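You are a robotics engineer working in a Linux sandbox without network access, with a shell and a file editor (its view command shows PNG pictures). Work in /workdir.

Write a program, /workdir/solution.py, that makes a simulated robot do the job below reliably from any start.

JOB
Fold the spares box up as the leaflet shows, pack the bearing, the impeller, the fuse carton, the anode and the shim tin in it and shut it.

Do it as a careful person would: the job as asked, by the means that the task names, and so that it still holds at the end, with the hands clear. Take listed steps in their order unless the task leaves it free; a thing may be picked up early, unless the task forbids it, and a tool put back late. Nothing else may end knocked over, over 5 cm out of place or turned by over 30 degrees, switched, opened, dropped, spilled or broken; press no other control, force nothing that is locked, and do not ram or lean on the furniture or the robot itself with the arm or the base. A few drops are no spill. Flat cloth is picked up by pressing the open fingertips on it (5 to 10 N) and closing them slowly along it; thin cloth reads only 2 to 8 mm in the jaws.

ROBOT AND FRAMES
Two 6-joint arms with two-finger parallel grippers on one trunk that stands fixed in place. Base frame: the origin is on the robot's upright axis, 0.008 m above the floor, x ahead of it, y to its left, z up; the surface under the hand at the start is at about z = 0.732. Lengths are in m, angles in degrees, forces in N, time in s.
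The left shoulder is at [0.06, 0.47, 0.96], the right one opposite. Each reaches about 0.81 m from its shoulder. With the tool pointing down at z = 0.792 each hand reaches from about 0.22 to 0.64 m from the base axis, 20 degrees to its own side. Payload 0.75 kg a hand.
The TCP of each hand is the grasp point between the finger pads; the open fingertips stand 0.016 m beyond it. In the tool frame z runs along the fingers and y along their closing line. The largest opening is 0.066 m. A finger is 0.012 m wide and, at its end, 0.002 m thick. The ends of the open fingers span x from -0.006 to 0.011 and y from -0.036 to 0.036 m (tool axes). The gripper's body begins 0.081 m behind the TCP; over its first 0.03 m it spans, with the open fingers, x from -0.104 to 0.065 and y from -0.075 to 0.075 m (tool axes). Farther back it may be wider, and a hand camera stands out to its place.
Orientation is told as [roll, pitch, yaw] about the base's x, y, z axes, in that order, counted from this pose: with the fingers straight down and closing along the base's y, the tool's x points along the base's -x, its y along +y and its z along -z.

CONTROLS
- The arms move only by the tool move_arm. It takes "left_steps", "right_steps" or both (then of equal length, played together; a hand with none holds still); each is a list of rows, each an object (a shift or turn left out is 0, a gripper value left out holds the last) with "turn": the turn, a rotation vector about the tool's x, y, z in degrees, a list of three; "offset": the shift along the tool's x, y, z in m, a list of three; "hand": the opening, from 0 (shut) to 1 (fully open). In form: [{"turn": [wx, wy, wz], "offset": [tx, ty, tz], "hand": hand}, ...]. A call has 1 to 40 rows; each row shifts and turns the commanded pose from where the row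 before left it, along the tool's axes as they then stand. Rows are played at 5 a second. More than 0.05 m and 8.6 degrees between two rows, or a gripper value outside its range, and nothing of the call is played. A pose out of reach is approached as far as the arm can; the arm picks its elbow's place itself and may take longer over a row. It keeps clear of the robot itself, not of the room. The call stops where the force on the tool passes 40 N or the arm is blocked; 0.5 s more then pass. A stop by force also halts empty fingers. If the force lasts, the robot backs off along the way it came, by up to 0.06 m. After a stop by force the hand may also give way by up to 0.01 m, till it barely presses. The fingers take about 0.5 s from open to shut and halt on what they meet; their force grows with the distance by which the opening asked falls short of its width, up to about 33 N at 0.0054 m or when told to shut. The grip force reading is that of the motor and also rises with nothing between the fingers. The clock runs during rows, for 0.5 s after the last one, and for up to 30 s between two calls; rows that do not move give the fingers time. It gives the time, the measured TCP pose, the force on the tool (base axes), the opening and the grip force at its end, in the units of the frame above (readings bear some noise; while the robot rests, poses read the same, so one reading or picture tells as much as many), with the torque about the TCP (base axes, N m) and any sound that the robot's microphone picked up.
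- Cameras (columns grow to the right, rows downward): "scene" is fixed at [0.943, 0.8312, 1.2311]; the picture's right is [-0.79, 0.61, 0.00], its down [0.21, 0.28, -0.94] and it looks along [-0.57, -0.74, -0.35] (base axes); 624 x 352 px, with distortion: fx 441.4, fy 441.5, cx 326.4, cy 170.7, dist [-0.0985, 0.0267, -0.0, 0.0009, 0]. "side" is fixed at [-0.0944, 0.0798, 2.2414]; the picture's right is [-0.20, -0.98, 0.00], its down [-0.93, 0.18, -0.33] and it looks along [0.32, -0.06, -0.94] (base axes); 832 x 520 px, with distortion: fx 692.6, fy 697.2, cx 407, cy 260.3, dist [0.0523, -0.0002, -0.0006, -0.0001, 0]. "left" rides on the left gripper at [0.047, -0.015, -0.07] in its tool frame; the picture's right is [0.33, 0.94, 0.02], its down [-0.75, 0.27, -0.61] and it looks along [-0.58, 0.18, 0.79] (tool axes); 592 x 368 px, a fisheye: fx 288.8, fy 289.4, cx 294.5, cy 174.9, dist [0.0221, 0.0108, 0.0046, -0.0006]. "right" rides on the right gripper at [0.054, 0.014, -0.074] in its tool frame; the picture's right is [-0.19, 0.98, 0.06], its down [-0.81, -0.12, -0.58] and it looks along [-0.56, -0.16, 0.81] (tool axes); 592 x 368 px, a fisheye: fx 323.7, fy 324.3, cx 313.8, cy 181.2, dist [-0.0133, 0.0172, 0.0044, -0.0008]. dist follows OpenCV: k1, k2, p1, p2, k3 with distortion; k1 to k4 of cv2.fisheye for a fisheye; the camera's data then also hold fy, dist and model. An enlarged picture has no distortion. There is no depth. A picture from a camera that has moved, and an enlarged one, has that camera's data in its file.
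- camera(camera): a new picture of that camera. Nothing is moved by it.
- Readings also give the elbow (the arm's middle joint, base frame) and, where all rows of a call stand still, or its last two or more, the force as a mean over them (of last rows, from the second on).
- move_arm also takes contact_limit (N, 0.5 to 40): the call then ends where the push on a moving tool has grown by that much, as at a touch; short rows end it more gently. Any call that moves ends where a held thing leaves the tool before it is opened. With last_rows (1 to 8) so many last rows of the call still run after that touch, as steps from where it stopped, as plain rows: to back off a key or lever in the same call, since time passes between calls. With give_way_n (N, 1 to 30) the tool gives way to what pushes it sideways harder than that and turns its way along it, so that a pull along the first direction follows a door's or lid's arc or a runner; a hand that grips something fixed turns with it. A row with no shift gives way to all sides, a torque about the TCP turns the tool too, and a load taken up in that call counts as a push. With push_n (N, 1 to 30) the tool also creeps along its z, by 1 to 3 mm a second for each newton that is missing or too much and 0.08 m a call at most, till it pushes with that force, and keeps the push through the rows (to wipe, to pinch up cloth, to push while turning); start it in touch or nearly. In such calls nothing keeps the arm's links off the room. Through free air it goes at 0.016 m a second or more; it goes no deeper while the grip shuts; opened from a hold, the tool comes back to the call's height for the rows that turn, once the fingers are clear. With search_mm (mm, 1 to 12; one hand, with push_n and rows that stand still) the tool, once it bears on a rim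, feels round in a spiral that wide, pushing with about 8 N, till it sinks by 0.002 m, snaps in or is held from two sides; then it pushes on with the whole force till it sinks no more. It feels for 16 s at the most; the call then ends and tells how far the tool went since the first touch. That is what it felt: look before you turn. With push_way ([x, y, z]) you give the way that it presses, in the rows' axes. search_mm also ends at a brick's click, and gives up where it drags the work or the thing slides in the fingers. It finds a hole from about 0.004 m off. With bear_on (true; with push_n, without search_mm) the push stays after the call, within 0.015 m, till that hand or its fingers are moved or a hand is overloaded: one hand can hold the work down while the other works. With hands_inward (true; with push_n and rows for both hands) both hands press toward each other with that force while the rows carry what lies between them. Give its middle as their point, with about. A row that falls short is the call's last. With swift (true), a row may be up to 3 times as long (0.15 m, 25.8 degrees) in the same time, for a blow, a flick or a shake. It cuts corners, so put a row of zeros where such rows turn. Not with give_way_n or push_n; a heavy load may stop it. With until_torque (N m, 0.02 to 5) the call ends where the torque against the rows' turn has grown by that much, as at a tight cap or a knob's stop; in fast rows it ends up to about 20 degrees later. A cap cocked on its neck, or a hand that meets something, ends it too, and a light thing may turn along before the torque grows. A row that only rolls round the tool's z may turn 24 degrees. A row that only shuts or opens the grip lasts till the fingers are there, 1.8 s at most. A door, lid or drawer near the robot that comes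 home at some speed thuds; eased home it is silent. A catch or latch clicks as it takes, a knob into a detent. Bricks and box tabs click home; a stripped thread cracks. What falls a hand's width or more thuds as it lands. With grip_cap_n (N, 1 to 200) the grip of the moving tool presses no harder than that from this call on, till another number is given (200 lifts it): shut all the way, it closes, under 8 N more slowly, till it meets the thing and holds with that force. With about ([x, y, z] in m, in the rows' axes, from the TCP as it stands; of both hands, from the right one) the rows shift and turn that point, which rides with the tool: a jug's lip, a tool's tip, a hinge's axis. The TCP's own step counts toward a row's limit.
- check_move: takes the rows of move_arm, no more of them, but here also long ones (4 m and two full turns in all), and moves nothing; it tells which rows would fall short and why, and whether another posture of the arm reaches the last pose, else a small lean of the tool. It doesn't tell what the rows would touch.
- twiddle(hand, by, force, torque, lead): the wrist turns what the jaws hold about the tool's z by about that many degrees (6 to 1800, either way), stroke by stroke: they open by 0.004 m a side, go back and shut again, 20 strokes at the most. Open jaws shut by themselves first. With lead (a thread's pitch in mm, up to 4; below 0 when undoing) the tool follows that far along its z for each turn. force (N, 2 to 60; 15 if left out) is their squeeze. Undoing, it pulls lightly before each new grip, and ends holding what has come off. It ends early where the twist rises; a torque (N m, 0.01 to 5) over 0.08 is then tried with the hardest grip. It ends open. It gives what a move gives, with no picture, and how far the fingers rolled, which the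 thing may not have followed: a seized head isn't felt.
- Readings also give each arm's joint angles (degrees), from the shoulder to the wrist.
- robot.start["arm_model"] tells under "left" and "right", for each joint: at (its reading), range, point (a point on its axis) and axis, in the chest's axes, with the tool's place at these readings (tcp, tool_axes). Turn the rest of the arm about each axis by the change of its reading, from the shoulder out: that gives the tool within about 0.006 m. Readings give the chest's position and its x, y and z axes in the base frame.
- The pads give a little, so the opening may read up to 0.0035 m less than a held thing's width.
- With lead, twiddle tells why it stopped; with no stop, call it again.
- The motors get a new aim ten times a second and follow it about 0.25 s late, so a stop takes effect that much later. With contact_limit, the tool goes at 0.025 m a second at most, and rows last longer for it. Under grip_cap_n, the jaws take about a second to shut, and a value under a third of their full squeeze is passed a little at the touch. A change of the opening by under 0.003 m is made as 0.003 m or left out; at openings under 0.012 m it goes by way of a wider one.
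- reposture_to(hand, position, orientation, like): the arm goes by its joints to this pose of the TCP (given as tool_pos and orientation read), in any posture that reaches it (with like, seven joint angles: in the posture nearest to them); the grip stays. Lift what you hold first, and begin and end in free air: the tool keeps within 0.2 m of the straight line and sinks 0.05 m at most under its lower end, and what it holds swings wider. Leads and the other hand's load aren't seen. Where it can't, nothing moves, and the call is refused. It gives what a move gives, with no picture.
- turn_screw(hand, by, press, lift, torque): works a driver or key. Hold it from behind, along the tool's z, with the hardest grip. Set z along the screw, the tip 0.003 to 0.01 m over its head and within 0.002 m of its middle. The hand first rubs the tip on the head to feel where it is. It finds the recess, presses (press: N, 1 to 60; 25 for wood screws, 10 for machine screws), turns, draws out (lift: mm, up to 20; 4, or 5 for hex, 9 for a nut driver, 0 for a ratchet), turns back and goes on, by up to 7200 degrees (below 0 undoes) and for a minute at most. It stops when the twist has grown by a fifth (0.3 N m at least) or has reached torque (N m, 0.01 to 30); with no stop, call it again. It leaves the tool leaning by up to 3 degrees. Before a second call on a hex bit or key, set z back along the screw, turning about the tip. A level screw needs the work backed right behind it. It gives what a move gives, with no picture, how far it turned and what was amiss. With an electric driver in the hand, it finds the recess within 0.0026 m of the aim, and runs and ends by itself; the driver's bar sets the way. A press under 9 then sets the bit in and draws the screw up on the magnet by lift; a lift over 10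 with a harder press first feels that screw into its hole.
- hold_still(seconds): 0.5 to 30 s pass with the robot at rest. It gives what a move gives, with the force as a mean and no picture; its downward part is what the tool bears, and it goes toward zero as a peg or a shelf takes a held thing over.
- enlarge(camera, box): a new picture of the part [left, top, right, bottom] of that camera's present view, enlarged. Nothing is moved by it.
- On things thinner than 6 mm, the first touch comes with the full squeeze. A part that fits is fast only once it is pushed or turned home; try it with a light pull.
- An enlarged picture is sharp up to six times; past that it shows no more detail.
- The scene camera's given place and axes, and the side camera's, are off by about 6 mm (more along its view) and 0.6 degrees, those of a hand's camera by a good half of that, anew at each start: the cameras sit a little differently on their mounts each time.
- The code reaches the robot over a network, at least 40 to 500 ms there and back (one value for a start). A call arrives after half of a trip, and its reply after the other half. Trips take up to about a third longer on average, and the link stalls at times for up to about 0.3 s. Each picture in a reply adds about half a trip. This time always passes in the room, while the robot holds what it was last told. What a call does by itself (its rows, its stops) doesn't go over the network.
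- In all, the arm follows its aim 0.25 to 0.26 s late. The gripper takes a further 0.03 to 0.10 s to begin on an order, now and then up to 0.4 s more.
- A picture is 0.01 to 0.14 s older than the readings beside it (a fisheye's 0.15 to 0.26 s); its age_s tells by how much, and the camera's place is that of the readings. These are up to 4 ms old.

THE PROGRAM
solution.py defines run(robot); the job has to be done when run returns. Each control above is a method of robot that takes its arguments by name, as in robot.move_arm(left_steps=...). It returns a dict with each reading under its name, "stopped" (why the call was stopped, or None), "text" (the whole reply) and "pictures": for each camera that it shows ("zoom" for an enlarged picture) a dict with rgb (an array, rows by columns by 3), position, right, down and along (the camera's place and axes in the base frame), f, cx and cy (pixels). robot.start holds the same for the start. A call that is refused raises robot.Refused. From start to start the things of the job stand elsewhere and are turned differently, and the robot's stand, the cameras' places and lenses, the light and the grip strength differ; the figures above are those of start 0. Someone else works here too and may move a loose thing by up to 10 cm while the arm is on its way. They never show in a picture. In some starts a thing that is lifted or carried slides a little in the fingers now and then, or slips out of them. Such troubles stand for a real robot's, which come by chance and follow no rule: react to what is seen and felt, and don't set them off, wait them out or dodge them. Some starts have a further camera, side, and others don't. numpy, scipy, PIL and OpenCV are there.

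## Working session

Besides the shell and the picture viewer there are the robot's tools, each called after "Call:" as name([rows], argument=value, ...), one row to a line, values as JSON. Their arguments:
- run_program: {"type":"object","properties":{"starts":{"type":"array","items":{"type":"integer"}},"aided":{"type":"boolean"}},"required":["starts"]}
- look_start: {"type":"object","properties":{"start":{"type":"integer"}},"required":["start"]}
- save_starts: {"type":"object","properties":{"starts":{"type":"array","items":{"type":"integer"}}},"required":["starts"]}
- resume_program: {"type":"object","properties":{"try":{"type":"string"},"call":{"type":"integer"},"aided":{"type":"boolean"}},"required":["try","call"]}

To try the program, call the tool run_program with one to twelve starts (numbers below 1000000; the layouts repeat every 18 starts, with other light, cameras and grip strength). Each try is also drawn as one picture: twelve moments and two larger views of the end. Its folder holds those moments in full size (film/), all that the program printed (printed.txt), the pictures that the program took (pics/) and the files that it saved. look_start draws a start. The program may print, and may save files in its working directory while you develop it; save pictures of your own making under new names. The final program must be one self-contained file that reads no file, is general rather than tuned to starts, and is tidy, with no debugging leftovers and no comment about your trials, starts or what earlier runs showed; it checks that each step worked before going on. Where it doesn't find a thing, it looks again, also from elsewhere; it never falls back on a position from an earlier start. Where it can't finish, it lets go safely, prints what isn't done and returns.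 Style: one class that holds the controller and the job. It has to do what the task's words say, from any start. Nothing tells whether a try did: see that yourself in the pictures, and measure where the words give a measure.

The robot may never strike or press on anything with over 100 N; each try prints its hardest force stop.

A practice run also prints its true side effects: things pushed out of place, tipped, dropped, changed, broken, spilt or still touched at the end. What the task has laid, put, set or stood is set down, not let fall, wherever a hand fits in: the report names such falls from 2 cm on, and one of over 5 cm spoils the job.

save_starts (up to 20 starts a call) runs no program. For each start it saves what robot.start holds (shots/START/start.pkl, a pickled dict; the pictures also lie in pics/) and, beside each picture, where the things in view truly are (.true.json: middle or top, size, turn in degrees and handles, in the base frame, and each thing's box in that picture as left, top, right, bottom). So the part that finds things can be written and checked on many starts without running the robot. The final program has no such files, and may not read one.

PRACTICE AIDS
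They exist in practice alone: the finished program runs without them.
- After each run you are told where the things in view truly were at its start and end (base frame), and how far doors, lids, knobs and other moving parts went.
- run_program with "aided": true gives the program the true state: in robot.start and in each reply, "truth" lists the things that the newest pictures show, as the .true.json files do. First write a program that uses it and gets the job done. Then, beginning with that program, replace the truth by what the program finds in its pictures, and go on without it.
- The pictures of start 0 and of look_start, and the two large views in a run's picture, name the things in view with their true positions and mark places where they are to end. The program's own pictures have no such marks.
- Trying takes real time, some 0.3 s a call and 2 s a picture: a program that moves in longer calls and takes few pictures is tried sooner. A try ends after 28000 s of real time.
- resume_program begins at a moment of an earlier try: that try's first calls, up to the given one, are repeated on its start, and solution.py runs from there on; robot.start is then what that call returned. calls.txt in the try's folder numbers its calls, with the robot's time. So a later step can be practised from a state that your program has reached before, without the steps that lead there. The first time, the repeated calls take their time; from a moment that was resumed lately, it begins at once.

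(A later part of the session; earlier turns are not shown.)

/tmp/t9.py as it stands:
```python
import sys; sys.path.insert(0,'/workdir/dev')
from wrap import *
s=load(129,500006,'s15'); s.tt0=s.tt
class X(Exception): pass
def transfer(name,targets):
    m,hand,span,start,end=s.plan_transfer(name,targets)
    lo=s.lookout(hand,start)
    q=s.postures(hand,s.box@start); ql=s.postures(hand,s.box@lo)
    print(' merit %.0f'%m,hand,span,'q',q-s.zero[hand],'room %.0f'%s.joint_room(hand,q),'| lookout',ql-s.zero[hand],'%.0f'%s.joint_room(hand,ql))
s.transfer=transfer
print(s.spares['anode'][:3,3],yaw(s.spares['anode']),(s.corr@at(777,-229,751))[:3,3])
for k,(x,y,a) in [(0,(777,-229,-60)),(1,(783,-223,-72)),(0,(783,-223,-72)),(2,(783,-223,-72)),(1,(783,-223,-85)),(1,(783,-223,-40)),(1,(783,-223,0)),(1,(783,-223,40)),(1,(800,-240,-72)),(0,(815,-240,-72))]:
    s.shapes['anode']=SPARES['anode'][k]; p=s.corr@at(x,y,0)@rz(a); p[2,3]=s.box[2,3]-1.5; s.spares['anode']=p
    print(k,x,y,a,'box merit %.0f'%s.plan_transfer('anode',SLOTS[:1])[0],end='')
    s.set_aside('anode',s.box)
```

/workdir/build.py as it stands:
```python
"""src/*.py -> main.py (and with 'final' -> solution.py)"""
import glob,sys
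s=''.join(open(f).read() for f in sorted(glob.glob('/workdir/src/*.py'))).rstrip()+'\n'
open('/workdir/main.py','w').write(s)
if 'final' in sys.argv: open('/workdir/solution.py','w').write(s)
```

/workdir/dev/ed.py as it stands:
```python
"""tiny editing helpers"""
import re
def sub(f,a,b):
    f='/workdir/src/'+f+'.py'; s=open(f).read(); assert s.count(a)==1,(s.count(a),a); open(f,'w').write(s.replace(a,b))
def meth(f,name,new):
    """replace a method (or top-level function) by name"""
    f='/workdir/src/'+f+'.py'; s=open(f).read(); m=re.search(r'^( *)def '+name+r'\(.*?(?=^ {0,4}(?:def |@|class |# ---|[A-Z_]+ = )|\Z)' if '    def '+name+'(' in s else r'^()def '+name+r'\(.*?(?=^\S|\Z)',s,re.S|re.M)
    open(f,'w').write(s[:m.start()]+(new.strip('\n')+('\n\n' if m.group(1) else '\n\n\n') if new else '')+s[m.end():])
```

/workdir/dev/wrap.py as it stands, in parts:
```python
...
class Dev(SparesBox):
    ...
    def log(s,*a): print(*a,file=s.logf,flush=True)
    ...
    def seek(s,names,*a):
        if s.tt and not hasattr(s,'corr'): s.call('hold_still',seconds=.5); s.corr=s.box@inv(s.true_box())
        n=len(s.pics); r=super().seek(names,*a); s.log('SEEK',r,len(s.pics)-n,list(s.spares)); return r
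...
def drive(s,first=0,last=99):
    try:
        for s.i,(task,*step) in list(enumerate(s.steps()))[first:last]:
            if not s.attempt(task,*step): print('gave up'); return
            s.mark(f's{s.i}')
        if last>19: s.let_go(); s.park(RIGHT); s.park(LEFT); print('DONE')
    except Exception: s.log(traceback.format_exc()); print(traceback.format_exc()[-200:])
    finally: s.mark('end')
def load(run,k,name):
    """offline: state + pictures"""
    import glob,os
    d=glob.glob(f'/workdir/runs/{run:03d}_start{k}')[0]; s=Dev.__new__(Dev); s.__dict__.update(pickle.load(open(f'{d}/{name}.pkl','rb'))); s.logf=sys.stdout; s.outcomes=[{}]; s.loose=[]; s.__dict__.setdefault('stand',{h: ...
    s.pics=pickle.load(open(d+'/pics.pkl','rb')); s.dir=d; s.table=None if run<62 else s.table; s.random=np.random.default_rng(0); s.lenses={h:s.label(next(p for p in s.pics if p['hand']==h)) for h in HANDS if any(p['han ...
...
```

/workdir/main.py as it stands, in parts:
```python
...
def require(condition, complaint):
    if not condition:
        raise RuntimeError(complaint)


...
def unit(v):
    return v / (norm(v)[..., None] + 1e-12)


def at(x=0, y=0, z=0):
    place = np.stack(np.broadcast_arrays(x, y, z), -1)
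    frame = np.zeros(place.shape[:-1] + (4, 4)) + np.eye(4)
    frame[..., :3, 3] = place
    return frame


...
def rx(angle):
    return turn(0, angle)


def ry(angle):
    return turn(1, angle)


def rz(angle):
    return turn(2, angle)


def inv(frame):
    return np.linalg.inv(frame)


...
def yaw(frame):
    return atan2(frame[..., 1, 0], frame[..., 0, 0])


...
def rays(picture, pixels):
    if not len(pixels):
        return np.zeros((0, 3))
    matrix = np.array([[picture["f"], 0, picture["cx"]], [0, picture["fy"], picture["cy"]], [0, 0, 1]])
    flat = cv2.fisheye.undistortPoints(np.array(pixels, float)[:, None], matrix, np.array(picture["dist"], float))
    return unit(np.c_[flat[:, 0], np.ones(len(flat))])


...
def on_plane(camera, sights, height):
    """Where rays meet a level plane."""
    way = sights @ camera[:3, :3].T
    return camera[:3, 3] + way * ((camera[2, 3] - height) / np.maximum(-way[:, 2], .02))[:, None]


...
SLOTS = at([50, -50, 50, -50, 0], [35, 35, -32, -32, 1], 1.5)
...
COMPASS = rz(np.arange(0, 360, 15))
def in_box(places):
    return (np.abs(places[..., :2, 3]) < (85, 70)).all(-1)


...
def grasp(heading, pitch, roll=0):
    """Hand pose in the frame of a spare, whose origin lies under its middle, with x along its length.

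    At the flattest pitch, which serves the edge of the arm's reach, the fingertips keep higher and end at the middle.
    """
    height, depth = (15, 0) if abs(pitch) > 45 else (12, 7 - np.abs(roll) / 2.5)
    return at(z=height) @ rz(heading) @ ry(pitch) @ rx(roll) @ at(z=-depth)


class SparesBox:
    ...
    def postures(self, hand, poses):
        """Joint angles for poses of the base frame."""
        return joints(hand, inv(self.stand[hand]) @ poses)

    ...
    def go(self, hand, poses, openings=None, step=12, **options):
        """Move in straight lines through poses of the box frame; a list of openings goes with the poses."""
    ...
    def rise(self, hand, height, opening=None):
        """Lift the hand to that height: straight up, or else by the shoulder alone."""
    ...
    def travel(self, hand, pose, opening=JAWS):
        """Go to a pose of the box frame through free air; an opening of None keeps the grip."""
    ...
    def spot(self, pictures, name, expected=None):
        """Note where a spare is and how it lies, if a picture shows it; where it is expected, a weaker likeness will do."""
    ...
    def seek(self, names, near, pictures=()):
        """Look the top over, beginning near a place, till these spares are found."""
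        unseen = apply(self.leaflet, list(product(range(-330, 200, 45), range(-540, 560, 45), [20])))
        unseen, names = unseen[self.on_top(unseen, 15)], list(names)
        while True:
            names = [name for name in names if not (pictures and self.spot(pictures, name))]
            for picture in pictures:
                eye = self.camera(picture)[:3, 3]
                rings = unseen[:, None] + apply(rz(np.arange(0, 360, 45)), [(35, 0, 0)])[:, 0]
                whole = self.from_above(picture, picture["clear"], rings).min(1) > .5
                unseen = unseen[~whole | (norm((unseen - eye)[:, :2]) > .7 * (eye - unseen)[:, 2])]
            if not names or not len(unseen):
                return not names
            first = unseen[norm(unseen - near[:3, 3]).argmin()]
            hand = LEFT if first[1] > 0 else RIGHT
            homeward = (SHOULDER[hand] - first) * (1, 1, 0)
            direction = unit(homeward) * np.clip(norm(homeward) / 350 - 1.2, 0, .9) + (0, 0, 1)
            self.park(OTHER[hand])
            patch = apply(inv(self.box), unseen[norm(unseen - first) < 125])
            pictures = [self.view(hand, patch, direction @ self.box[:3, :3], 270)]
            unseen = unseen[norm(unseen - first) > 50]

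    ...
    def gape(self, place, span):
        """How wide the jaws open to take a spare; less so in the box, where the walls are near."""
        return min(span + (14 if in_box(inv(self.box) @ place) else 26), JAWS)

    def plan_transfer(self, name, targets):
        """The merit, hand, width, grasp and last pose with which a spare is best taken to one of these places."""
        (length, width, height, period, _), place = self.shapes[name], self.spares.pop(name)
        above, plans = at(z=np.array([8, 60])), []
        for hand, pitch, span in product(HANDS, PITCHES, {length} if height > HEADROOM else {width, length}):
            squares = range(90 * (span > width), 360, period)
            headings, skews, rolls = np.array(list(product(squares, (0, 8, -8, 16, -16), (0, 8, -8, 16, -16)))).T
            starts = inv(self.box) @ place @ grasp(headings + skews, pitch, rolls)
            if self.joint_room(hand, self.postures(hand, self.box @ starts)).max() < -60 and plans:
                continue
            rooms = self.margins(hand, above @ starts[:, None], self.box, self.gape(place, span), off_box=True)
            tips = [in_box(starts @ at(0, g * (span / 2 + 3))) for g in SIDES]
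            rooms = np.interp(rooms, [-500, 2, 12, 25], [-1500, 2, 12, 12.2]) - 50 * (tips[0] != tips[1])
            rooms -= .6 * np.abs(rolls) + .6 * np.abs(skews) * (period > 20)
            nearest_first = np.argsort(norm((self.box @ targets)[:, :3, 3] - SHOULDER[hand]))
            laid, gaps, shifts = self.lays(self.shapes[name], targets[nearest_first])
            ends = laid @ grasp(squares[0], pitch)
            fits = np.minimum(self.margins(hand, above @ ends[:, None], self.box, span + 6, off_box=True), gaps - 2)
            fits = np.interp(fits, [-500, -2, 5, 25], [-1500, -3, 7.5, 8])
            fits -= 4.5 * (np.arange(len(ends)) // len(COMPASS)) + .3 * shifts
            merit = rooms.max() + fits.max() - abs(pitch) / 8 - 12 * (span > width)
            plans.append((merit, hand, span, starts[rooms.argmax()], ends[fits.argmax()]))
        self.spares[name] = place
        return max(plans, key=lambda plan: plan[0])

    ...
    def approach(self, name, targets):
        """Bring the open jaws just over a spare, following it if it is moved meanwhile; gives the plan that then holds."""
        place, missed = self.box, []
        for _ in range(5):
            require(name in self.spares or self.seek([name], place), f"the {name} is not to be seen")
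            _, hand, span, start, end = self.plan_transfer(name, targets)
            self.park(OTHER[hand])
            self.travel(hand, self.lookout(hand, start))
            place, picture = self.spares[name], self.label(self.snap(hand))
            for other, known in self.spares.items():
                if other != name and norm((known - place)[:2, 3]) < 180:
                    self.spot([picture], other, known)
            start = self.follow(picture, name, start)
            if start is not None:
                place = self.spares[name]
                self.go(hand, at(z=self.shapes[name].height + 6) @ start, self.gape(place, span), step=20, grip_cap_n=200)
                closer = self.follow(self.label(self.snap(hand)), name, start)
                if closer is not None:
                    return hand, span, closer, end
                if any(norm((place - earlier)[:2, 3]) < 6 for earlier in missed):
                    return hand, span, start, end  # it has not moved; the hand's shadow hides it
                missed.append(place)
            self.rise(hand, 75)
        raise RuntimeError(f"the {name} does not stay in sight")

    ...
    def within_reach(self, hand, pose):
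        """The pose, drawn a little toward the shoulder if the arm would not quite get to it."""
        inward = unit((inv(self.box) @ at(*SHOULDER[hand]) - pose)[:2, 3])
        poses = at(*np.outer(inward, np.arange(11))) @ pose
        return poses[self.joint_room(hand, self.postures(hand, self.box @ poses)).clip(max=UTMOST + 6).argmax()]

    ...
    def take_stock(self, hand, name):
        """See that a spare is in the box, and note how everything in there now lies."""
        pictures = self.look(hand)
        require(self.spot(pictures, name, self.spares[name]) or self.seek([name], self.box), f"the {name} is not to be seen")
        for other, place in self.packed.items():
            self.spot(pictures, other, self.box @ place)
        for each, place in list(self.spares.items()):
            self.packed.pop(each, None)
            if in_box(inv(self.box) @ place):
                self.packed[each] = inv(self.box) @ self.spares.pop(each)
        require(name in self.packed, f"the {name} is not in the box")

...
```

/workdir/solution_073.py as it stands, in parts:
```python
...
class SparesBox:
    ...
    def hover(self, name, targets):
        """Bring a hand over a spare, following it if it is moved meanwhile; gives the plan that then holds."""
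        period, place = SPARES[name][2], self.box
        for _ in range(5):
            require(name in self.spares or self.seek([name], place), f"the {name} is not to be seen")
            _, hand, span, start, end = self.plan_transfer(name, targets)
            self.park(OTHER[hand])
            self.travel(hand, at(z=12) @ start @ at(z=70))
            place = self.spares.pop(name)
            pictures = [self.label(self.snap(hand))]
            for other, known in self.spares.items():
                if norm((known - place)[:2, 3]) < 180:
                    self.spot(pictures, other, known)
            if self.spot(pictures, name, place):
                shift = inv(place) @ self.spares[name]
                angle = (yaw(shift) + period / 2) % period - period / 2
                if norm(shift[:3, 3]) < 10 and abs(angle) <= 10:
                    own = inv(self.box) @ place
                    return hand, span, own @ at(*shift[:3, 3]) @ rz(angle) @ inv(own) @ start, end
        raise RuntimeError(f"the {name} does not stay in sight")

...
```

View /tmp/m.png

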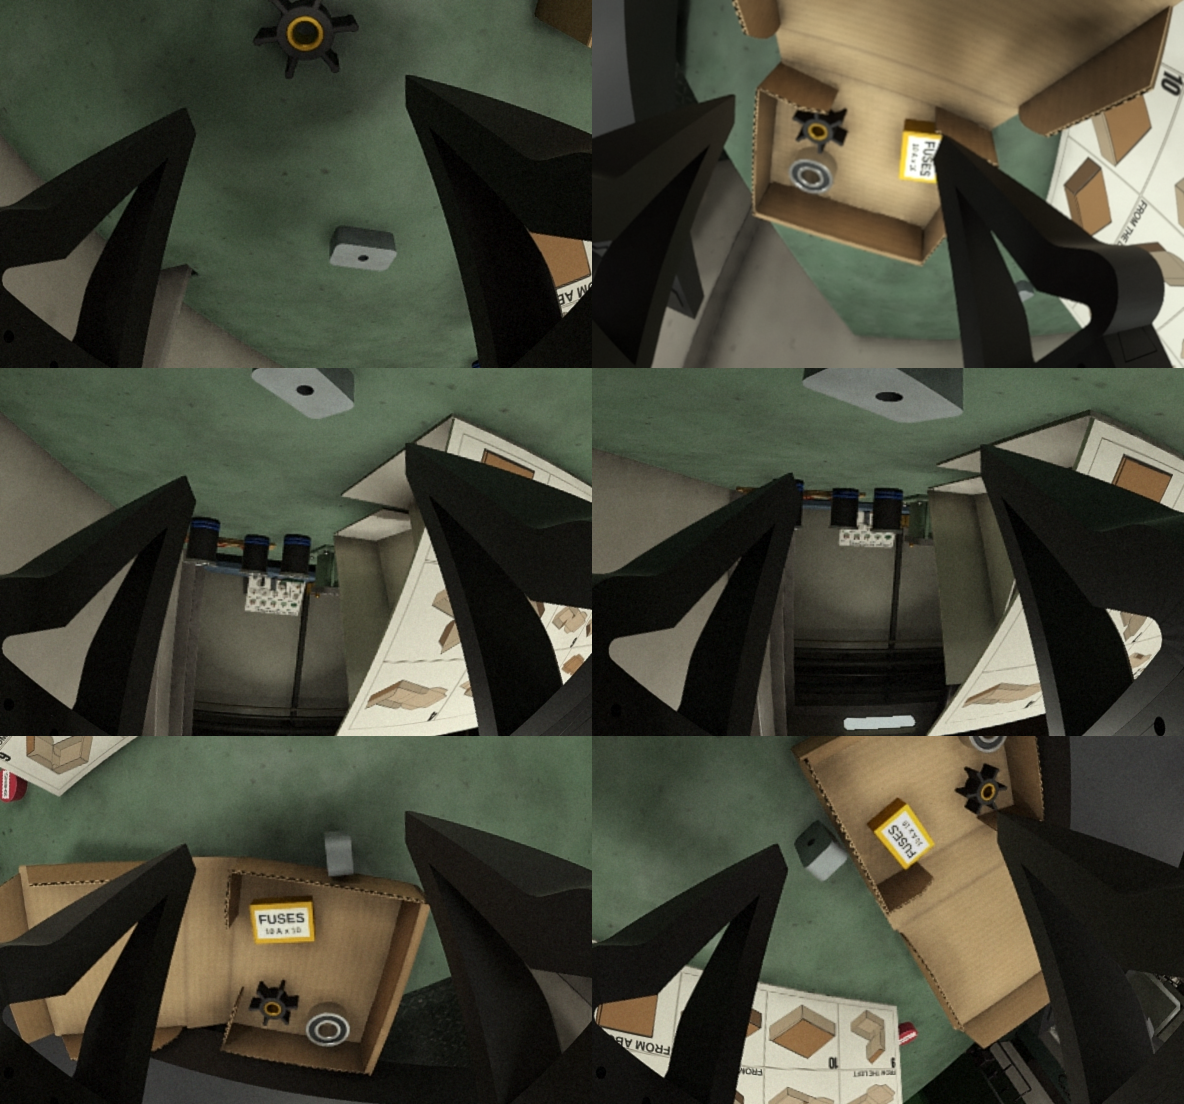

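```bash
cd /workdir; python3 - <<'E'
import json,sys; sys.path.insert(0,'/workdir')
from main import *
d='/workdir/runs/133_start395/pics/'
def P(f,uv,z):
    c=json.load(open(d+f+'.json')); cam=np.eye(4); cam[:3,:3]=np.array([c['right'],c['down'],c['along']]).T; cam[:3,3]=1000*np.array(c['position'])
    return on_plane(cam,rays(c,uv),z)[:,:2].round().tolist(), cam[:3,3].round(), np.round(c['along'],2)
print(P('645_left',[(219,176),(227,131),(329,158)],772))
print(P('660_right',[(328,293),(271,272),(282,186)],772))
print(P('607_right',[(362,258)],770)); print(P('648_right',[(305,22)],770)); print(P('650_right',[(297,28)],770))
E
python3 - <<'E'
import glob,os
d='/workdir/runs/133_start395'
L=[l.split() for l in open(d+'/calls.txt')]
calls=[int(l[0]) for l in L if l[-1] in('camera','enlarge')]
fs=sorted(int(os.path.basename(f).split('_')[0]) for f in glob.glob(d+'/pics/*.png') if not os.path.basename(f).startswith('000'))
m=dict(zip(fs,calls)); print(len(calls),len(fs),m[645],m[648],m[650],m[660])
print('; '.join(' '.join(l) for l in L[m[645]-1:m[660]]))
E
```

```text
([[327.0, -103.0], [320.0, -37.0], [415.0, -19.0]], array([339., 175., 994.]), array([ 0.14, -0.74, -0.65]))
([[213.0, -86.0], [228.0, -22.0], [325.0, -16.0]], array([ 438.,  -20., 1044.]), array([-0.36,  0.02, -0.93]))
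([[678.0, -181.0]], array([ 478., -251.,  926.]), array([ 0.65, -0.01, -0.76]))
([[681.0, -181.0]], array([ 595., -274.,  866.]), array([ 0.69,  0.71, -0.16]))
([[684.0, -177.0]], array([ 622., -246.,  806.]), array([0.68, 0.72, 0.09]))
324 324 587 590 592 602
587 1596.5 s camera; 588 1610.3 s move_arm; 589 1616.7 s move_arm; 590 1616.8 s camera; 591 1618.8 s move_arm; 592 1618.9 s camera; 593 1621.0 s move_arm; 594 1621.8 s move_arm; 595 1623.2 s move_arm; 596 1624.6 s move_arm; 597 1628.1 s move_arm; 598 1630.3 s move_arm; 599 1631.3 s move_arm; 600 1633.0 s move_arm; 601 1637.4 s move_arm; 602 1637.5 s camera
```

```bash
cd /workdir && python3 - <<'E'
import json,sys; sys.path.insert(0,'/workdir')
from main import *
from PIL import Image
d='/workdir/runs/133_start395/pics/'
def P(f,uv,z):
    W,H=Image.open(d+f+'.png').size; uv=np.array(uv)*[W/592,H/368]
    c=json.load(open(d+f+'.json')); cam=np.eye(4); cam[:3,:3]=np.array([c['right'],c['down'],c['along']]).T; cam[:3,3]=1000*np.array(c['position'])
    return W,H,on_plane(cam,rays(c,uv),z)[:,:2].round().tolist()
print(P('645_left',[(219,176),(227,131),(329,158)],772))
print(P('660_right',[(328,293),(271,272),(282,186)],772),P('660_right',[(339,120)],800))
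print(P('664_right',[(395,0),(395,55),(312,102)],772),P('664_right',[(234,124)],800))
fs=['667_right','670_left','676_left','700_right']
out=Image.new('RGB',(592*2,368*3))
for i,f in enumerate(fs): out.paste(Image.open(d+f+'.png').resize((592,368)),(i%2*592,i//2*368))
import glob
for i,f in enumerate(sorted(glob.glob(d+'../film/*.png'))[8:10]): out.paste(Image.open(f).resize((592,368)),(i*592,736))
out.save('/tmp/m.png')
E
```

```text
(592, 368, [[327.0, -103.0], [320.0, -37.0], [415.0, -19.0]])
(592, 368, [[213.0, -86.0], [228.0, -22.0], [325.0, -16.0]]) (592, 368, [[398.0, -49.0]])
(592, 368, [[216.0, -81.0], [226.0, -26.0], [323.0, -19.0]]) (592, 368, [[394.0, -52.0]])
```

View /tmp/m.png

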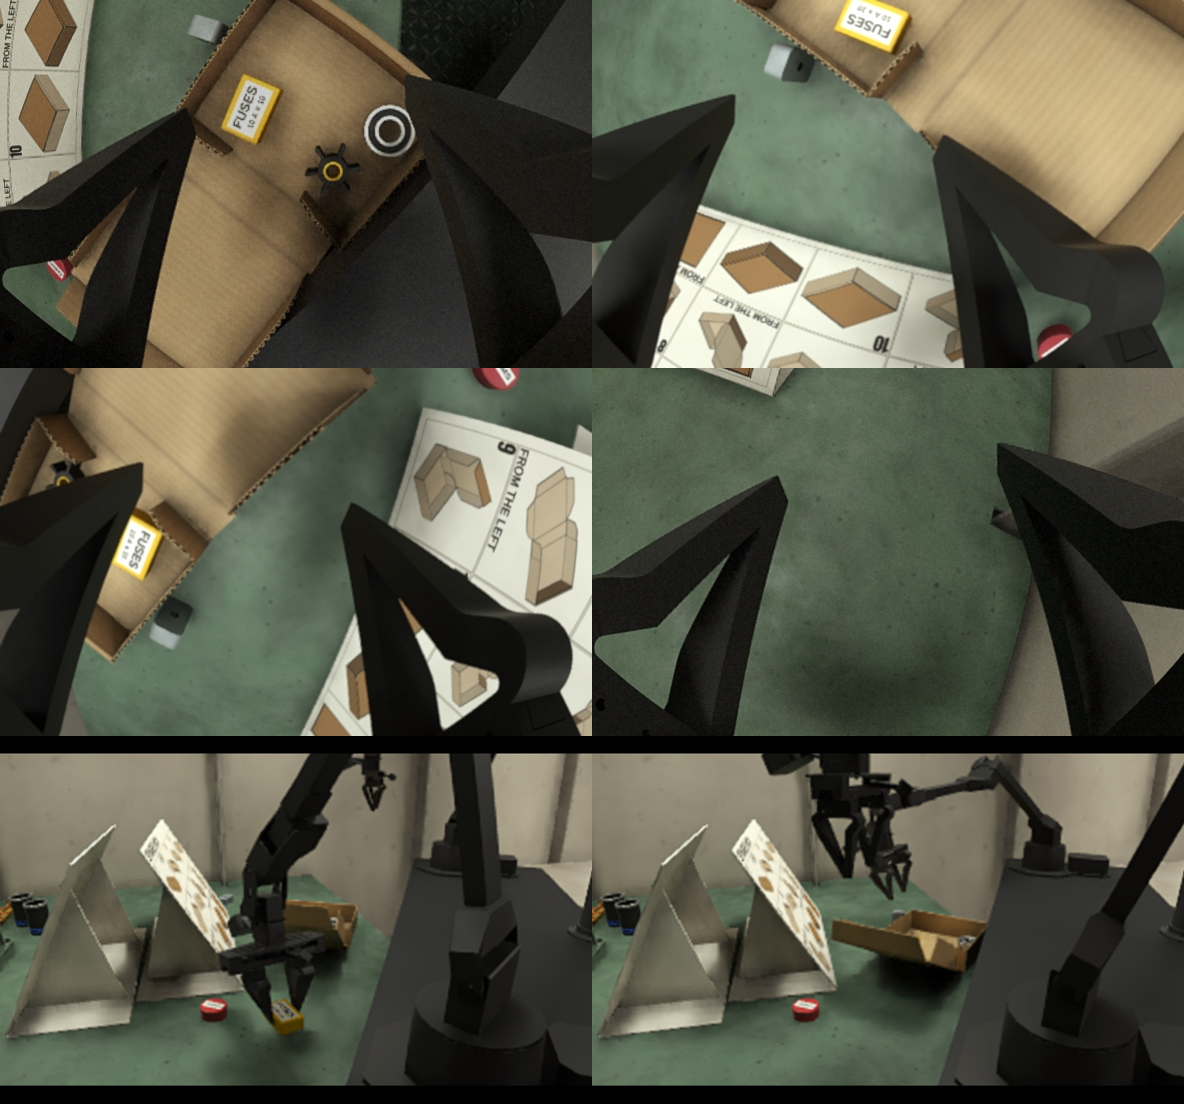

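```bash
cd /workdir && python3 - <<'E'
import sys; sys.path.insert(0,'dev')
from ed import *
sub('a_strokes','''    At the flattest pitch, which serves the edge of the arm's reach, the fingertips keep higher and end at the middle.
    """
    height, depth = (15, 0) if abs(pitch) > 45 else (12, 7 - np.abs(roll) / 2.5)
''','''    At the flattest pitch, which serves the edge of the arm's reach, the hand keeps higher so that its camera clears the top.
    """
    height, depth = (17.5, 8) if abs(pitch) > 45 else (12, 7 - np.abs(roll) / 2.5)
''')
sub('e_job','np.outer(inward, np.arange(11))','np.outer(inward, np.arange(17))')
sub('e_job','''                self.go(hand, at(z=self.shapes[name].height + 6) @ start, self.gape(place, span), step=20, grip_cap_n=200)
''','''                above = self.within_reach(hand, at(z=self.shapes[name].height + 6) @ start)
                self.go(hand, above, self.gape(place, span), step=20, grip_cap_n=200)
''')
sub('d_look','''            if not names or not len(unseen):
                return not names
''','''            if not names or not len(unseen):
                self.upset.update(names)
                return not names
''')
sub('e_job','''        require(self.spot(pictures, name, self.spares[name]) or self.seek([name], self.box), f"the {name} is not to be seen")
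''','''        place = self.spares.pop(name)
        if not self.spot(pictures, name, place):
            self.upset.add(name)
            require(self.spot(pictures, name, place) or self.seek([name], place), f"the {name} is not to be seen")
''')
E
python3 build.py
cat > /tmp/t10.py <<'E'
import sys; sys.path.insert(0,'/workdir/dev')
from wrap import *
s=load(129,500006,'s15')
z=s.box[2,3]; s.box=at(372,-62,z)@rz(10); s.leaflet=at(607,132,s.leaflet[2,3])@rz(32)@at(-75)
s.spares={'anode':at(687,-178,z-1.5)@rz(86),'shim tin':at(430,346,z-1.5)}
s.packed={'bearing':at(-50,-32,1.5),'impeller':at(-48,32,1.5),'fuse carton':at(46,34,1.5)@rz(-77)}
new=main.grasp
def old(heading,pitch,roll=0):
    h,d=(15,0) if abs(pitch)>45 else (12,7-np.abs(roll)/2.5)
    return at(z=h)@rz(heading)@ry(pitch)@rx(roll)@at(z=-d)
ALL=main.PITCHES
for g in old,new:
  for P in ALL,[45,-45],[35,-35]:
    main.grasp=g; main.PITCHES=P
    m,hand,span,start,end=s.plan_transfer('anode',SLOTS[[2,4]])
    print(g.__name__,'merit %.0f'%m,span,'pitch %.0f'%np.degrees(np.arccos(end[2,2])),'q',s.postures(hand,s.box@start)-s.zero[hand],'end',end[:3,3],(s.box@end)[:2,3])
E
python3 /tmp/t10.py; python3 /tmp/t9.py | head -4
```

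```text
old merit -5 52 pitch 53 q [ 34.3  61.3  59.3 -69.3  30.2  91.9] end [ 0.  -2.  16.5] [372.3 -64. ]
old merit -8 52 pitch 45 q [  33.1   63.8   52.   -48.6   33.4 -108.3] end [7.9 1.  8.6] [379.7 -59.6]
old merit -6 30 pitch 35 q [ 21.2  61.2  52.8  24.3  31.3 120.8] end [1.  4.9 7.8] [372.2 -57. ]
grasp merit -6 30 pitch 35 q [ 21.2  61.2  52.8  24.3  31.3 120.8] end [1.  4.9 7.8] [372.2 -57. ]
grasp merit -8 52 pitch 45 q [  33.1   63.8   52.   -48.6   33.4 -108.3] end [7.9 1.  8.6] [379.7 -59.6]
grasp merit -6 30 pitch 35 q [ 21.2  61.2  52.8  24.3  31.3 120.8] end [1.  4.9 7.8] [372.2 -57. ]
[ 771.1 -232.4  751.4] 119.99999999999999 [ 772.1 -232.9  751. ]
0 777 -229 -60 box merit -91 merit -81 right 52 q [18.8 72.  37.5  2.  15.5 -7.5] room -24 | lookout [19.6 58.3 44.7 -3.3 35.9 -2.3] 17
1 783 -223 -72 box merit -120 merit -111 right 50 q [19.7 75.9 29.1 -4.9 20.4  6.7] room -36 | lookout [19.8 61.8 37.6 -3.  40.1  5. ] 7
0 783 -223 -72 box merit -120 merit -111 right 52 q [19.7 75.9 29.1 -4.9 20.4  6.7] room -36 | lookout [19.8 61.8 37.6 -3.  40.1  5. ] 7
```

```bash
cd /workdir; cat > solution.py <<'E'
import sys; sys.path.insert(0,'/workdir/dev')
from wrap import *
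class T(Dev):
    k=0
    def pick_and_place(s,hand,name,span,start,end):
        s.k+=1
        if s.k==2: start=at(z=8)@at(*unit(start[:2,0])*20)@start
        s.log('PP',s.k,span,s.shapes[name][:3],'pitch %.0f'%np.degrees(np.arccos(start[2,2])))
        super().pick_and_place(hand,name,span,start,end)
    def err(s):
        t=s.tt.get('anode'); return super().err()+(f" A{t['centre'][2]*1000:.0f}/{t['tilt']}" if t else '')
def run(robot): drive(T(robot,'/workdir/runs/129_start500006/s15.pkl'),16,17)
E
```

```text
(no output)
```

Call:
resume_program(try="129_start500006", call=563, aided=true)

```text
start 500006: the program ran to its end; ended at 1789 s after 57 calls; force stops 0; side effects: none; picture: runs/134_start500006/film.png
truly, at the start (base frame, m): spares box middle [0.464, -0.074, 0.751], turned 30.0 degrees; bearing middle [0.558, 0.352, 0.76], turned 147.0 degrees; spares box inside top [0.463, -0.072, 0.752], turned 30.0 degrees; impeller middle [0.29, 0.448, 0.76], turned 40.0 degrees; fuse carton middle [0.607, -0.324, 0.759], turned -31.0 degrees; anode middle [0.777, -0.229, 0.759], turned -60.0 degrees; shim tin middle [0.742, -0.372, 0.759], turned 136.0 degrees; spares box lid middle [0.361, 0.106, 0.751], turned to 0.0 degrees (shut 90.0, open 0.0); spares box right lid wing middle [0.456, 0.164, 0.751], turned to 0.0 degrees (shut 90.0, open 0.0); spares box lid flap middle [0.313, 0.19, 0.751], turned to 0.0 degrees (shut 90.0, open 0.0); spares box back wall middle [0.411, 0.018, 0.751], turned to -0.0 degrees (shut 90.0, open 0.0); spares box right back ear middle [0.517, 0.078, 0.751], turned to 0.0 degrees (shut 90.0, open 0.0); spares box left lid wing middle [0.263, 0.054, 0.751], turned to 0.0 degrees (shut 90.0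, open 0.0); spares box left back ear middle [0.306, -0.042, 0.751], turned to 0.0 degrees (shut 90.0, open 0.0); spares box right side middle [0.569, -0.014, 0.751], turned to 0.0 degrees (shut 90.0, open 0.0); spares box left side middle [0.358, -0.134, 0.751], turned to 0.0 degrees (shut 90.0, open 0.0)
truly, at the end (base frame, m): spares box middle [0.444, -0.066, 0.751], turned 24.0 degrees; bearing middle [0.383, -0.054, 0.763], turned 164.0 degrees; spares box inside top [0.443, -0.065, 0.752], turned 24.0 degrees; impeller middle [0.444, -0.065, 0.763], turned -126.0 degrees; fuse carton middle [0.412, -0.111, 0.762], turned -4.0 degrees; anode middle [0.502, -0.075, 0.762], turned 114.0 degrees; shim tin middle [0.742, -0.372, 0.759], turned 136.0 degrees; spares box wall top middle [0.476, -0.138, 0.8], turned to 83.4 degrees (shut 90.0, open 0.0); spares box inner wall middle [0.475, -0.134, 0.777], turned to 95.7 degrees (shut 90.0, open 0.0); spares box front wall middle [0.478, -0.141, 0.776], turned to 89.5 degrees (shut 90.0, open 0.0); spares box right front ear middle [0.538, -0.11, 0.776], turned to 89.6 degrees (shut 90.0, open 0.0); spares box left side middle [0.356, -0.106, 0.776], turned to 88.7 degrees (shut 90.0, open 0.0); spares box right side middle [0.532, -0.027, 0.776], turned to 89.4 degrees (shut 90.0, open 0.0); spares box left back ear middle [0.347, -0.021, 0.776], turned to 83.7 degrees (shut 90.0, open 0.0); spares box right back ear middle [0.478, 0.029, 0.776], turned to 101.2 degrees (shut 90.0, open 0.0); spares box back wall middle [0.402, 0.027, 0.765], turned to 33.6 degrees (shut 90.0, open 0.0)
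truly, parts that move: spares box lid turns from 90 (shut) to 0 (open) degrees: 0 at the start, -0.5 to 0 on the way, -0.5 at the end; spares box right lid wing turns from 90 (shut) to 0 (open) degrees: 0 at the start, 0 to 93 on the way, 93 at the end; spares box lid flap turns from 90 (shut) to 0 (open) degrees: 0 at the start, 0 to 50 on the way, 50 at the end; spares box back wall turns from 90 (shut) to 0 (open) degrees: -0 at the start, -0 to 33.7 on the way, 33.6 at the end; spares box right back ear turns from 90 (shut) to 0 (open) degrees: 0 at the start, 0 to 101.2 on the way, 101.2 at the end; spares box left lid wing turns from 90 (shut) to 0 (open) degrees: 0 at the start, 0 to 93.3 on the way, 93.3 at the end; spares box left back ear turns from 90 (shut) to 0 (open) degrees: 0 at the start, 0 to 83.7 on the way, 83.7 at the end; spares box right side turns from 90 (shut) to 0 (open) degrees: 0 at the start, 0 to 89.4 on the way, 89.4 at the end
```

```bash
cd /workdir && cp solution.py /tmp/sol_dangle.py; cp solution_132.py solution.py; grep -v "^DET\|view/travel" runs/134_start500006/log.txt | cut -c1-150 | sed 's/@4,-*0,-2,-*0//; s/pick_and_place/pp/g; s/F \[[^]]*\]//' | head -70
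```

```text
564 r approach/travel [ 197 -282   77] w66 N0 P1   A759/0  e46
566 r transfer/approach [ 238 -286   37] w66 N0 P4   A759/0  e42
PP 1 52 (52, 30, 20) pitch 53
568 r pp/pp [ 234 -282   10] w66 N0 P1   A759/0  e44
569 r pp/pp [ 234 -282   10] w66 N0 P0   A759/0  e44
570 r pp/grip [ 234 -282    8] w52 N22 P0   A759/0  e44
571 r pp/pp [ 232 -282   34] w52 N22 P-1   A785/0  e46
572 r travel/anchor [ 231 -283   33] w0 N0 P0   A784/1  e46
573 r pp/travel [ 169 -245   74] w52 N23 P-11   A824/16  e57
574 r pp/travel [   1 -241   81] w52 N22 P-2   A832/4  e94
575 r pp/pp [   2 -241   10] w52 N22 P-1   A761/4  e93
576 r pp/grip [   3 -240    9] w61 N0 P-1   A759/0  e93
577 r pp/pp [   3 -241   77] w61 N0 P-2   A759/0  e94
578 r approach/travel [ -11 -230   87] w66 N0 P1   A759/0  e89
580 r approach/travel [  -7 -250   84] w66 N0 P-2   A759/0  e86
582 r transfer/approach [   5 -244   29] w56 N0 P0   A759/0  e85
PP 2 30 (52, 30, 20) pitch 12
584 r pp/pp [  21 -234   10] w56 N0 P1   A759/0  e80
585 r pp/pp [  22 -234   11] w56 N0 P0   A759/0  e80
586 r pp/grip [  22 -233   11] w30 N23 P-0   A759/0  e80
587 r pp/pp [  21 -233   40] w30 N23 P-3   A788/1  e79
588 r pp/travel [ 49 -29  75] w30 N23 P-4   A822/1  e41
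589 r pp/travel [ 49 -29  75] w30 N24 P-4   A822/1  e41
590 r pp/pp [ 50 -27  14] w30 N23 P7   A762/0  e45
591 r pp/grip [ 46 -27   1] w39 N0 P-3   A762/0  e45
592 r pp/pp [ 50 -28  71] w39 N0 P-3   A762/0  e41
599 LOOK q0.94 1s [0 0 0] nbe98/84
600 r approach/travel [ 41 -34  86] w66 N0 P-2  @5,0,-2,-0 A762/0  e49
602 r transfer/approach [ 50 -48  32] w44 N0 P-1  @5,0,-2,-0 A762/0  e51
PP 3 30 (52, 30, 20) pitch 14
604 r pp/pp [ 52 -49   7] w44 N0 P-4  @5,0,-2,-0 A762/0  e49
605 r pp/pp [ 53 -49   6] w44 N0 P-5  @5,0,-2,-0 A762/0  e49
606 r pp/grip [ 55 -48   7] w30 N23 P-5  @5,0,-2,-0 A763/6  e49
607 r pp/pp [ 50 -49  34] w30 N22 P-7  @5,0,-2,-0 A790/5  e49
608 r pp/travel [ 48 -45  93] w30 N22 P-9  @5,0,-2,-0 A849/4  e42
609 r pp/travel [ 45 -39  84] w30 N22 P-8  @5,0,-2,-0 A841/10  e41
610 r pp/travel [ 47 -34  77] w30 N22 P-7  @5,0,-2,-0 A834/6  e41
611 r pp/travel [ 50 -29  76] w30 N22 P-11  @5,0,-2,-0 A832/1  e39
612 r pp/pp [ 49 -29   6] w30 N22 P0  @5,0,-2,-0 A762/1  e45
613 r pp/grip [ 49 -29   3] w38 N0 P-4  @5,0,-2,-0 A762/0  e45
614 r pp/pp [ 50 -28  73] w38 N0 P-0  @5,0,-2,-0 A762/0  e42
620 LOOK q0.96 1s [0 0 0] nbe98/84
MARK s16 620 t=1789 real=163
MARK end 620 t=1789 real=163
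```

```bash
cd /workdir && python3 - <<'E'
import sys; sys.path.insert(0,'dev')
from ed import *
sub('e_job','''            fits -= 4.5 * (np.arange(len(ends)) // len(COMPASS)) + .3 * shifts
''','''            fits -= 4.5 * (np.arange(len(ends)) // len(COMPASS)) + .3 * shifts + 25 * (abs(pitch) > 45) * in_box(ends)
''')
E
python3 build.py; cat > solution.py <<'E'
import sys; sys.path.insert(0,'/workdir/dev')
from wrap import *
class T(Dev):
    k=0
    def pick_and_place(s,hand,name,span,start,end):
        s.k+=1; meant=end
        if s.k==2:
            p=inv(s.box)@s.spares[name]; h=yaw(inv(p)@start); h=180*round(h/180); g=np.sign((p@rz(h))[1,0]); g=-np.sign((p@rz(h))[0,0])
            start=p@grasp(h,-45*g); end=at(-p[0,3],-120-p[1,3],15)@p@grasp(h,45*g)
        s.log('PP',s.k,span,s.shapes[name][:3],'pitch %.0f'%np.degrees(np.arccos(start[2,2])))
        super().pick_and_place(hand,name,span,start,end)
        if s.k==2: s.rise(hand,130); s.spares[name]=at(*(s.box@meant)[:2,3],s.box[2,3])
    def err(s):
        t=s.tt.get('anode'); return super().err()+(f" A{t['centre'][2]*1000:.0f}/{t['tilt']}" if t else '')
def run(robot): drive(T(robot,'/workdir/runs/129_start500006/s15.pkl'),16,17)
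E
```

```text
(no output)
```

Call:
resume_program(try="129_start500006", call=563, aided=true)

```text
start 500006: the program ran to its end; ended at 1735 s after 47 calls; force stops 0; side effects: none; picture: runs/135_start500006/film.png
truly, at the start (base frame, m): spares box middle [0.464, -0.074, 0.751], turned 30.0 degrees; bearing middle [0.558, 0.352, 0.76], turned 147.0 degrees; spares box inside top [0.463, -0.072, 0.752], turned 30.0 degrees; impeller middle [0.29, 0.448, 0.76], turned 40.0 degrees; fuse carton middle [0.607, -0.324, 0.759], turned -31.0 degrees; anode middle [0.777, -0.229, 0.759], turned -60.0 degrees; shim tin middle [0.742, -0.372, 0.759], turned 136.0 degrees; spares box lid middle [0.361, 0.106, 0.751], turned to 0.0 degrees (shut 90.0, open 0.0); spares box right lid wing middle [0.456, 0.164, 0.751], turned to 0.0 degrees (shut 90.0, open 0.0); spares box lid flap middle [0.313, 0.19, 0.751], turned to 0.0 degrees (shut 90.0, open 0.0); spares box back wall middle [0.411, 0.018, 0.751], turned to -0.0 degrees (shut 90.0, open 0.0); spares box right back ear middle [0.517, 0.078, 0.751], turned to 0.0 degrees (shut 90.0, open 0.0); spares box left lid wing middle [0.263, 0.054, 0.751], turned to 0.0 degrees (shut 90.0, open 0.0); spares box left back ear middle [0.306, -0.042, 0.751], turned to 0.0 degrees (shut 90.0, open 0.0); spares box right side middle [0.569, -0.014, 0.751], turned to 0.0 degrees (shut 90.0, open 0.0); spares box left side middle [0.358, -0.134, 0.751], turned to 0.0 degrees (shut 90.0, open 0.0)
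truly, at the end (base frame, m): spares box middle [0.444, -0.066, 0.751], turned 24.0 degrees; bearing middle [0.382, -0.054, 0.763], turned 164.0 degrees; spares box inside top [0.443, -0.065, 0.752], turned 24.0 degrees; impeller middle [0.443, -0.065, 0.763], turned -126.0 degrees; fuse carton middle [0.412, -0.111, 0.762], turned -4.0 degrees; anode middle [0.499, -0.07, 0.762], turned -66.0 degrees; shim tin middle [0.742, -0.372, 0.759], turned 136.0 degrees; spares box wall top middle [0.476, -0.138, 0.8], turned to 83.4 degrees (shut 90.0, open 0.0); spares box inner wall middle [0.474, -0.134, 0.777], turned to 95.7 degrees (shut 90.0, open 0.0); spares box front wall middle [0.477, -0.141, 0.776], turned to 89.5 degrees (shut 90.0, open 0.0); spares box right front ear middle [0.537, -0.11, 0.776], turned to 89.6 degrees (shut 90.0, open 0.0); spares box left front ear middle [0.414, -0.165, 0.776], turned to 89.9 degrees (shut 90.0, open 0.0); spares box right side middle [0.532, -0.027, 0.776], turned to 89.4 degrees (shut 90.0, open 0.0); spares box left side middle [0.355, -0.106, 0.776], turned to 88.7 degrees (shut 90.0, open 0.0); spares box right back ear middle [0.477, 0.029, 0.776], turned to 101.2 degrees (shut 90.0, open 0.0); spares box left back ear middle [0.347, -0.02, 0.776], turned to 83.7 degrees (shut 90.0, open 0.0)
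truly, parts that move: spares box lid turns from 90 (shut) to 0 (open) degrees: 0 at the start, -0.5 to 0 on the way, -0.5 at the end; spares box right lid wing turns from 90 (shut) to 0 (open) degrees: 0 at the start, 0 to 93 on the way, 93 at the end; spares box lid flap turns from 90 (shut) to 0 (open) degrees: 0 at the start, 0 to 50 on the way, 50 at the end; spares box back wall turns from 90 (shut) to 0 (open) degrees: -0 at the start, -0 to 33.7 on the way, 33.7 at the end; spares box right back ear turns from 90 (shut) to 0 (open) degrees: 0 at the start, 0 to 101.2 on the way, 101.2 at the end; spares box left lid wing turns from 90 (shut) to 0 (open) degrees: 0 at the start, 0 to 93.3 on the way, 93.3 at the end; spares box left back ear turns from 90 (shut) to 0 (open) degrees: 0 at the start, 0 to 83.7 on the way, 83.7 at the end; spares box right side turns from 90 (shut) to 0 (open) degrees: 0 at the start, 0 to 89.4 on the way, 89.4 at the end
16 the right hand does not reach
```

```bash
cd /workdir && cp solution.py /tmp/sol_onend.py; cp solution_132.py solution.py; awk '/PP 2/{f=1} f' runs/135_start500006/log.txt | grep -v "^DET \(bear\|imp\|fuse\|shim\)\|view/travel" | awk '!/^DET/ || $4>0.6' | cut -c1-150 | sed 's/@4,-*0,-2,-*0//; s/pick_and_place/pp/g; s/F \[[^]]*\]//' | head -75
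```

```text
PP 2 30 (52, 30, 20) pitch 45
583 r let_go/rise [   6 -243   76] w56 N0 P1   A759/0  e83
DET anode/0 z318 0.90 [-0. -0.] pic585
DET anode/1 z318 0.73 [-1.  0.] pic585
DET anode/2 z318 0.66 [-9. -1.] pic585
SEEK True 1 ['shim tin', 'anode']
FAIL 16 the right hand does not reach
592 LOOK q0.97 1s [0 0 0] nbe98/84
593 r approach/travel [  -7 -251   83] w66 N0 P-1   A759/0  e85
DET anode/0 z160 0.80 [ 1. -1.] pic594
DET anode/1 z160 0.64 [ 1. -1.] pic594
DET anode/2 z160 0.85 [ 8. -1.] pic594
595 r transfer/approach [   5 -243   30] w56 N0 P1   A759/0  e85
DET anode/0 z106 0.72 [ 1. -1.] pic596
DET anode/1 z106 0.68 [ 1. -1.] pic596
DET anode/2 z106 0.66 [19. -3.] pic596
PP 3 30 (52, 30, 20) pitch 12
597 r pp/pp [   3 -244    3] w56 N0 P0   A759/0  e85
598 r pp/pp [   3 -245    3] w56 N0 P1   A759/0  e86
599 r pp/grip [   3 -245    2] w30 N23 P-1   A759/0  e85
600 r pp/pp [   3 -247   33] w30 N22 P-2   A790/0  e85
601 r pp/travel [ 49 -29  75] w30 N23 P-6   A831/0  e40
602 r pp/pp [ 49 -28   5] w30 N22 P2   A762/0  e45
603 r pp/grip [ 49 -29   4] w38 N0 P3   A762/0  e46
604 r pp/pp [ 50 -29  72] w38 N0 P-1   A762/0  e41
610 LOOK q0.97 1s [0 0 0] nbe98/84
DET anode/0 z311 0.87 [0. 0.] pic606
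DET anode/1 z311 0.68 [ 0. -3.] pic606
DET anode/2 z311 0.68 [-12.  -0.] pic606
DET anode/0 z220 0.84 [0. 2.] pic610
DET anode/1 z220 0.78 [-1.  2.] pic610
MARK s16 610 t=1735 real=112
MARK end 610 t=1735 real=112
```

```bash
cd /workdir && python3 - <<'E'
s=open('/tmp/sol_onend.py').read()
s=s.replace("        s.log('PP'","""            s.log('Q',s.postures(hand,s.box@start),s.postures(hand,s.box@end),start[:3,2],end[:3,2])
            s.rise(hand,90); s.travel(hand,at(z=50)@start)
        s.log('PP'""")
s=s.replace("h=yaw(inv(p)@start); h=180*round(h/180); g=np.sign((p@rz(h))[1,0]); g=-np.sign((p@rz(h))[0,0])","h=yaw(inv(p)@start); h=180*round(h/180); g=-np.sign((p@rz(h))[1,0])")
open('solution.py','w').write(s)
E
```

```text
(no output)
```

Call:
resume_program(try="129_start500006", call=563, aided=true)

```text
start 500006: the program ran to its end; ended at 1750 s after 49 calls; force stops 0; side effects: none; picture: runs/136_start500006/film.png
truly, at the start (base frame, m): spares box middle [0.464, -0.074, 0.751], turned 30.0 degrees; bearing middle [0.558, 0.352, 0.76], turned 147.0 degrees; spares box inside top [0.463, -0.072, 0.752], turned 30.0 degrees; impeller middle [0.29, 0.448, 0.76], turned 40.0 degrees; fuse carton middle [0.607, -0.324, 0.759], turned -31.0 degrees; anode middle [0.777, -0.229, 0.759], turned -60.0 degrees; shim tin middle [0.742, -0.372, 0.759], turned 136.0 degrees; spares box lid middle [0.361, 0.106, 0.751], turned to 0.0 degrees (shut 90.0, open 0.0); spares box right lid wing middle [0.456, 0.164, 0.751], turned to 0.0 degrees (shut 90.0, open 0.0); spares box lid flap middle [0.313, 0.19, 0.751], turned to 0.0 degrees (shut 90.0, open 0.0); spares box back wall middle [0.411, 0.018, 0.751], turned to -0.0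 degrees (shut 90.0, open 0.0); spares box right back ear middle [0.517, 0.078, 0.751], turned to 0.0 degrees (shut 90.0, open 0.0); spares box left lid wing middle [0.263, 0.054, 0.751], turned to 0.0 degrees (shut 90.0, open 0.0); spares box left back ear middle [0.306, -0.042, 0.751], turned to 0.0 degrees (shut 90.0, open 0.0); spares box right side middle [0.569, -0.014, 0.751], turned to 0.0 degrees (shut 90.0, open 0.0); spares box left side middle [0.358, -0.134, 0.751], turned to 0.0 degrees (shut 90.0, open 0.0)
truly, at the end (base frame, m): spares box middle [0.444, -0.066, 0.751], turned 24.0 degrees; bearing middle [0.382, -0.054, 0.763], turned 164.0 degrees; spares box inside top [0.443, -0.065, 0.752], turned 24.0 degrees; impeller middle [0.443, -0.065, 0.763], turned -126.0 degrees; fuse carton middle [0.412, -0.111, 0.762], turned -4.0 degrees; anode middle [0.5, -0.076, 0.762], turned -6.0 degrees; shim tin middle [0.742, -0.372, 0.759], turned 136.0 degrees; spares box wall top middle [0.476, -0.138, 0.8], turned to 83.4 degrees (shut 90.0, open 0.0); spares box inner wall middle [0.474, -0.134, 0.777], turned to 95.7 degrees (shut 90.0, open 0.0); spares box front wall middle [0.477, -0.141, 0.776], turned to 89.5 degrees (shut 90.0, open 0.0); spares box left front ear middle [0.414, -0.165, 0.776], turned to 89.9 degrees (shut 90.0, open 0.0); spares box right front ear middle [0.537, -0.11, 0.776], turned to 89.6 degrees (shut 90.0, open 0.0); spares box left side middle [0.355, -0.106, 0.776], turned to 88.7 degrees (shut 90.0, open 0.0); spares box right side middle [0.532, -0.027, 0.776], turned to 89.4 degrees (shut 90.0, open 0.0); spares box left back ear middle [0.347, -0.02, 0.776], turned to 83.7 degrees (shut 90.0, open 0.0); spares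 box right back ear middle [0.477, 0.029, 0.776], turned to 101.2 degrees (shut 90.0, open 0.0)
truly, parts that move: spares box lid turns from 90 (shut) to 0 (open) degrees: 0 at the start, -0.5 to 0 on the way, -0.5 at the end; spares box right lid wing turns from 90 (shut) to 0 (open) degrees: 0 at the start, 0 to 93 on the way, 93 at the end; spares box lid flap turns from 90 (shut) to 0 (open) degrees: 0 at the start, 0 to 50 on the way, 50 at the end; spares box back wall turns from 90 (shut) to 0 (open) degrees: -0 at the start, -0 to 33.7 on the way, 33.7 at the end; spares box right back ear turns from 90 (shut) to 0 (open) degrees: 0 at the start, 0 to 101.2 on the way, 101.2 at the end; spares box left lid wing turns from 90 (shut) to 0 (open) degrees: 0 at the start, 0 to 93.3 on the way, 93.3 at the end; spares box left back ear turns from 90 (shut) to 0 (open) degrees: 0 at the start, 0 to 83.7 on the way, 83.7 at the end; spares box right side turns from 90 (shut) to 0 (open) degrees: 0 at the start, 0 to 89.4 on the way, 89.4 at the end
16 the right hand does not reach
```

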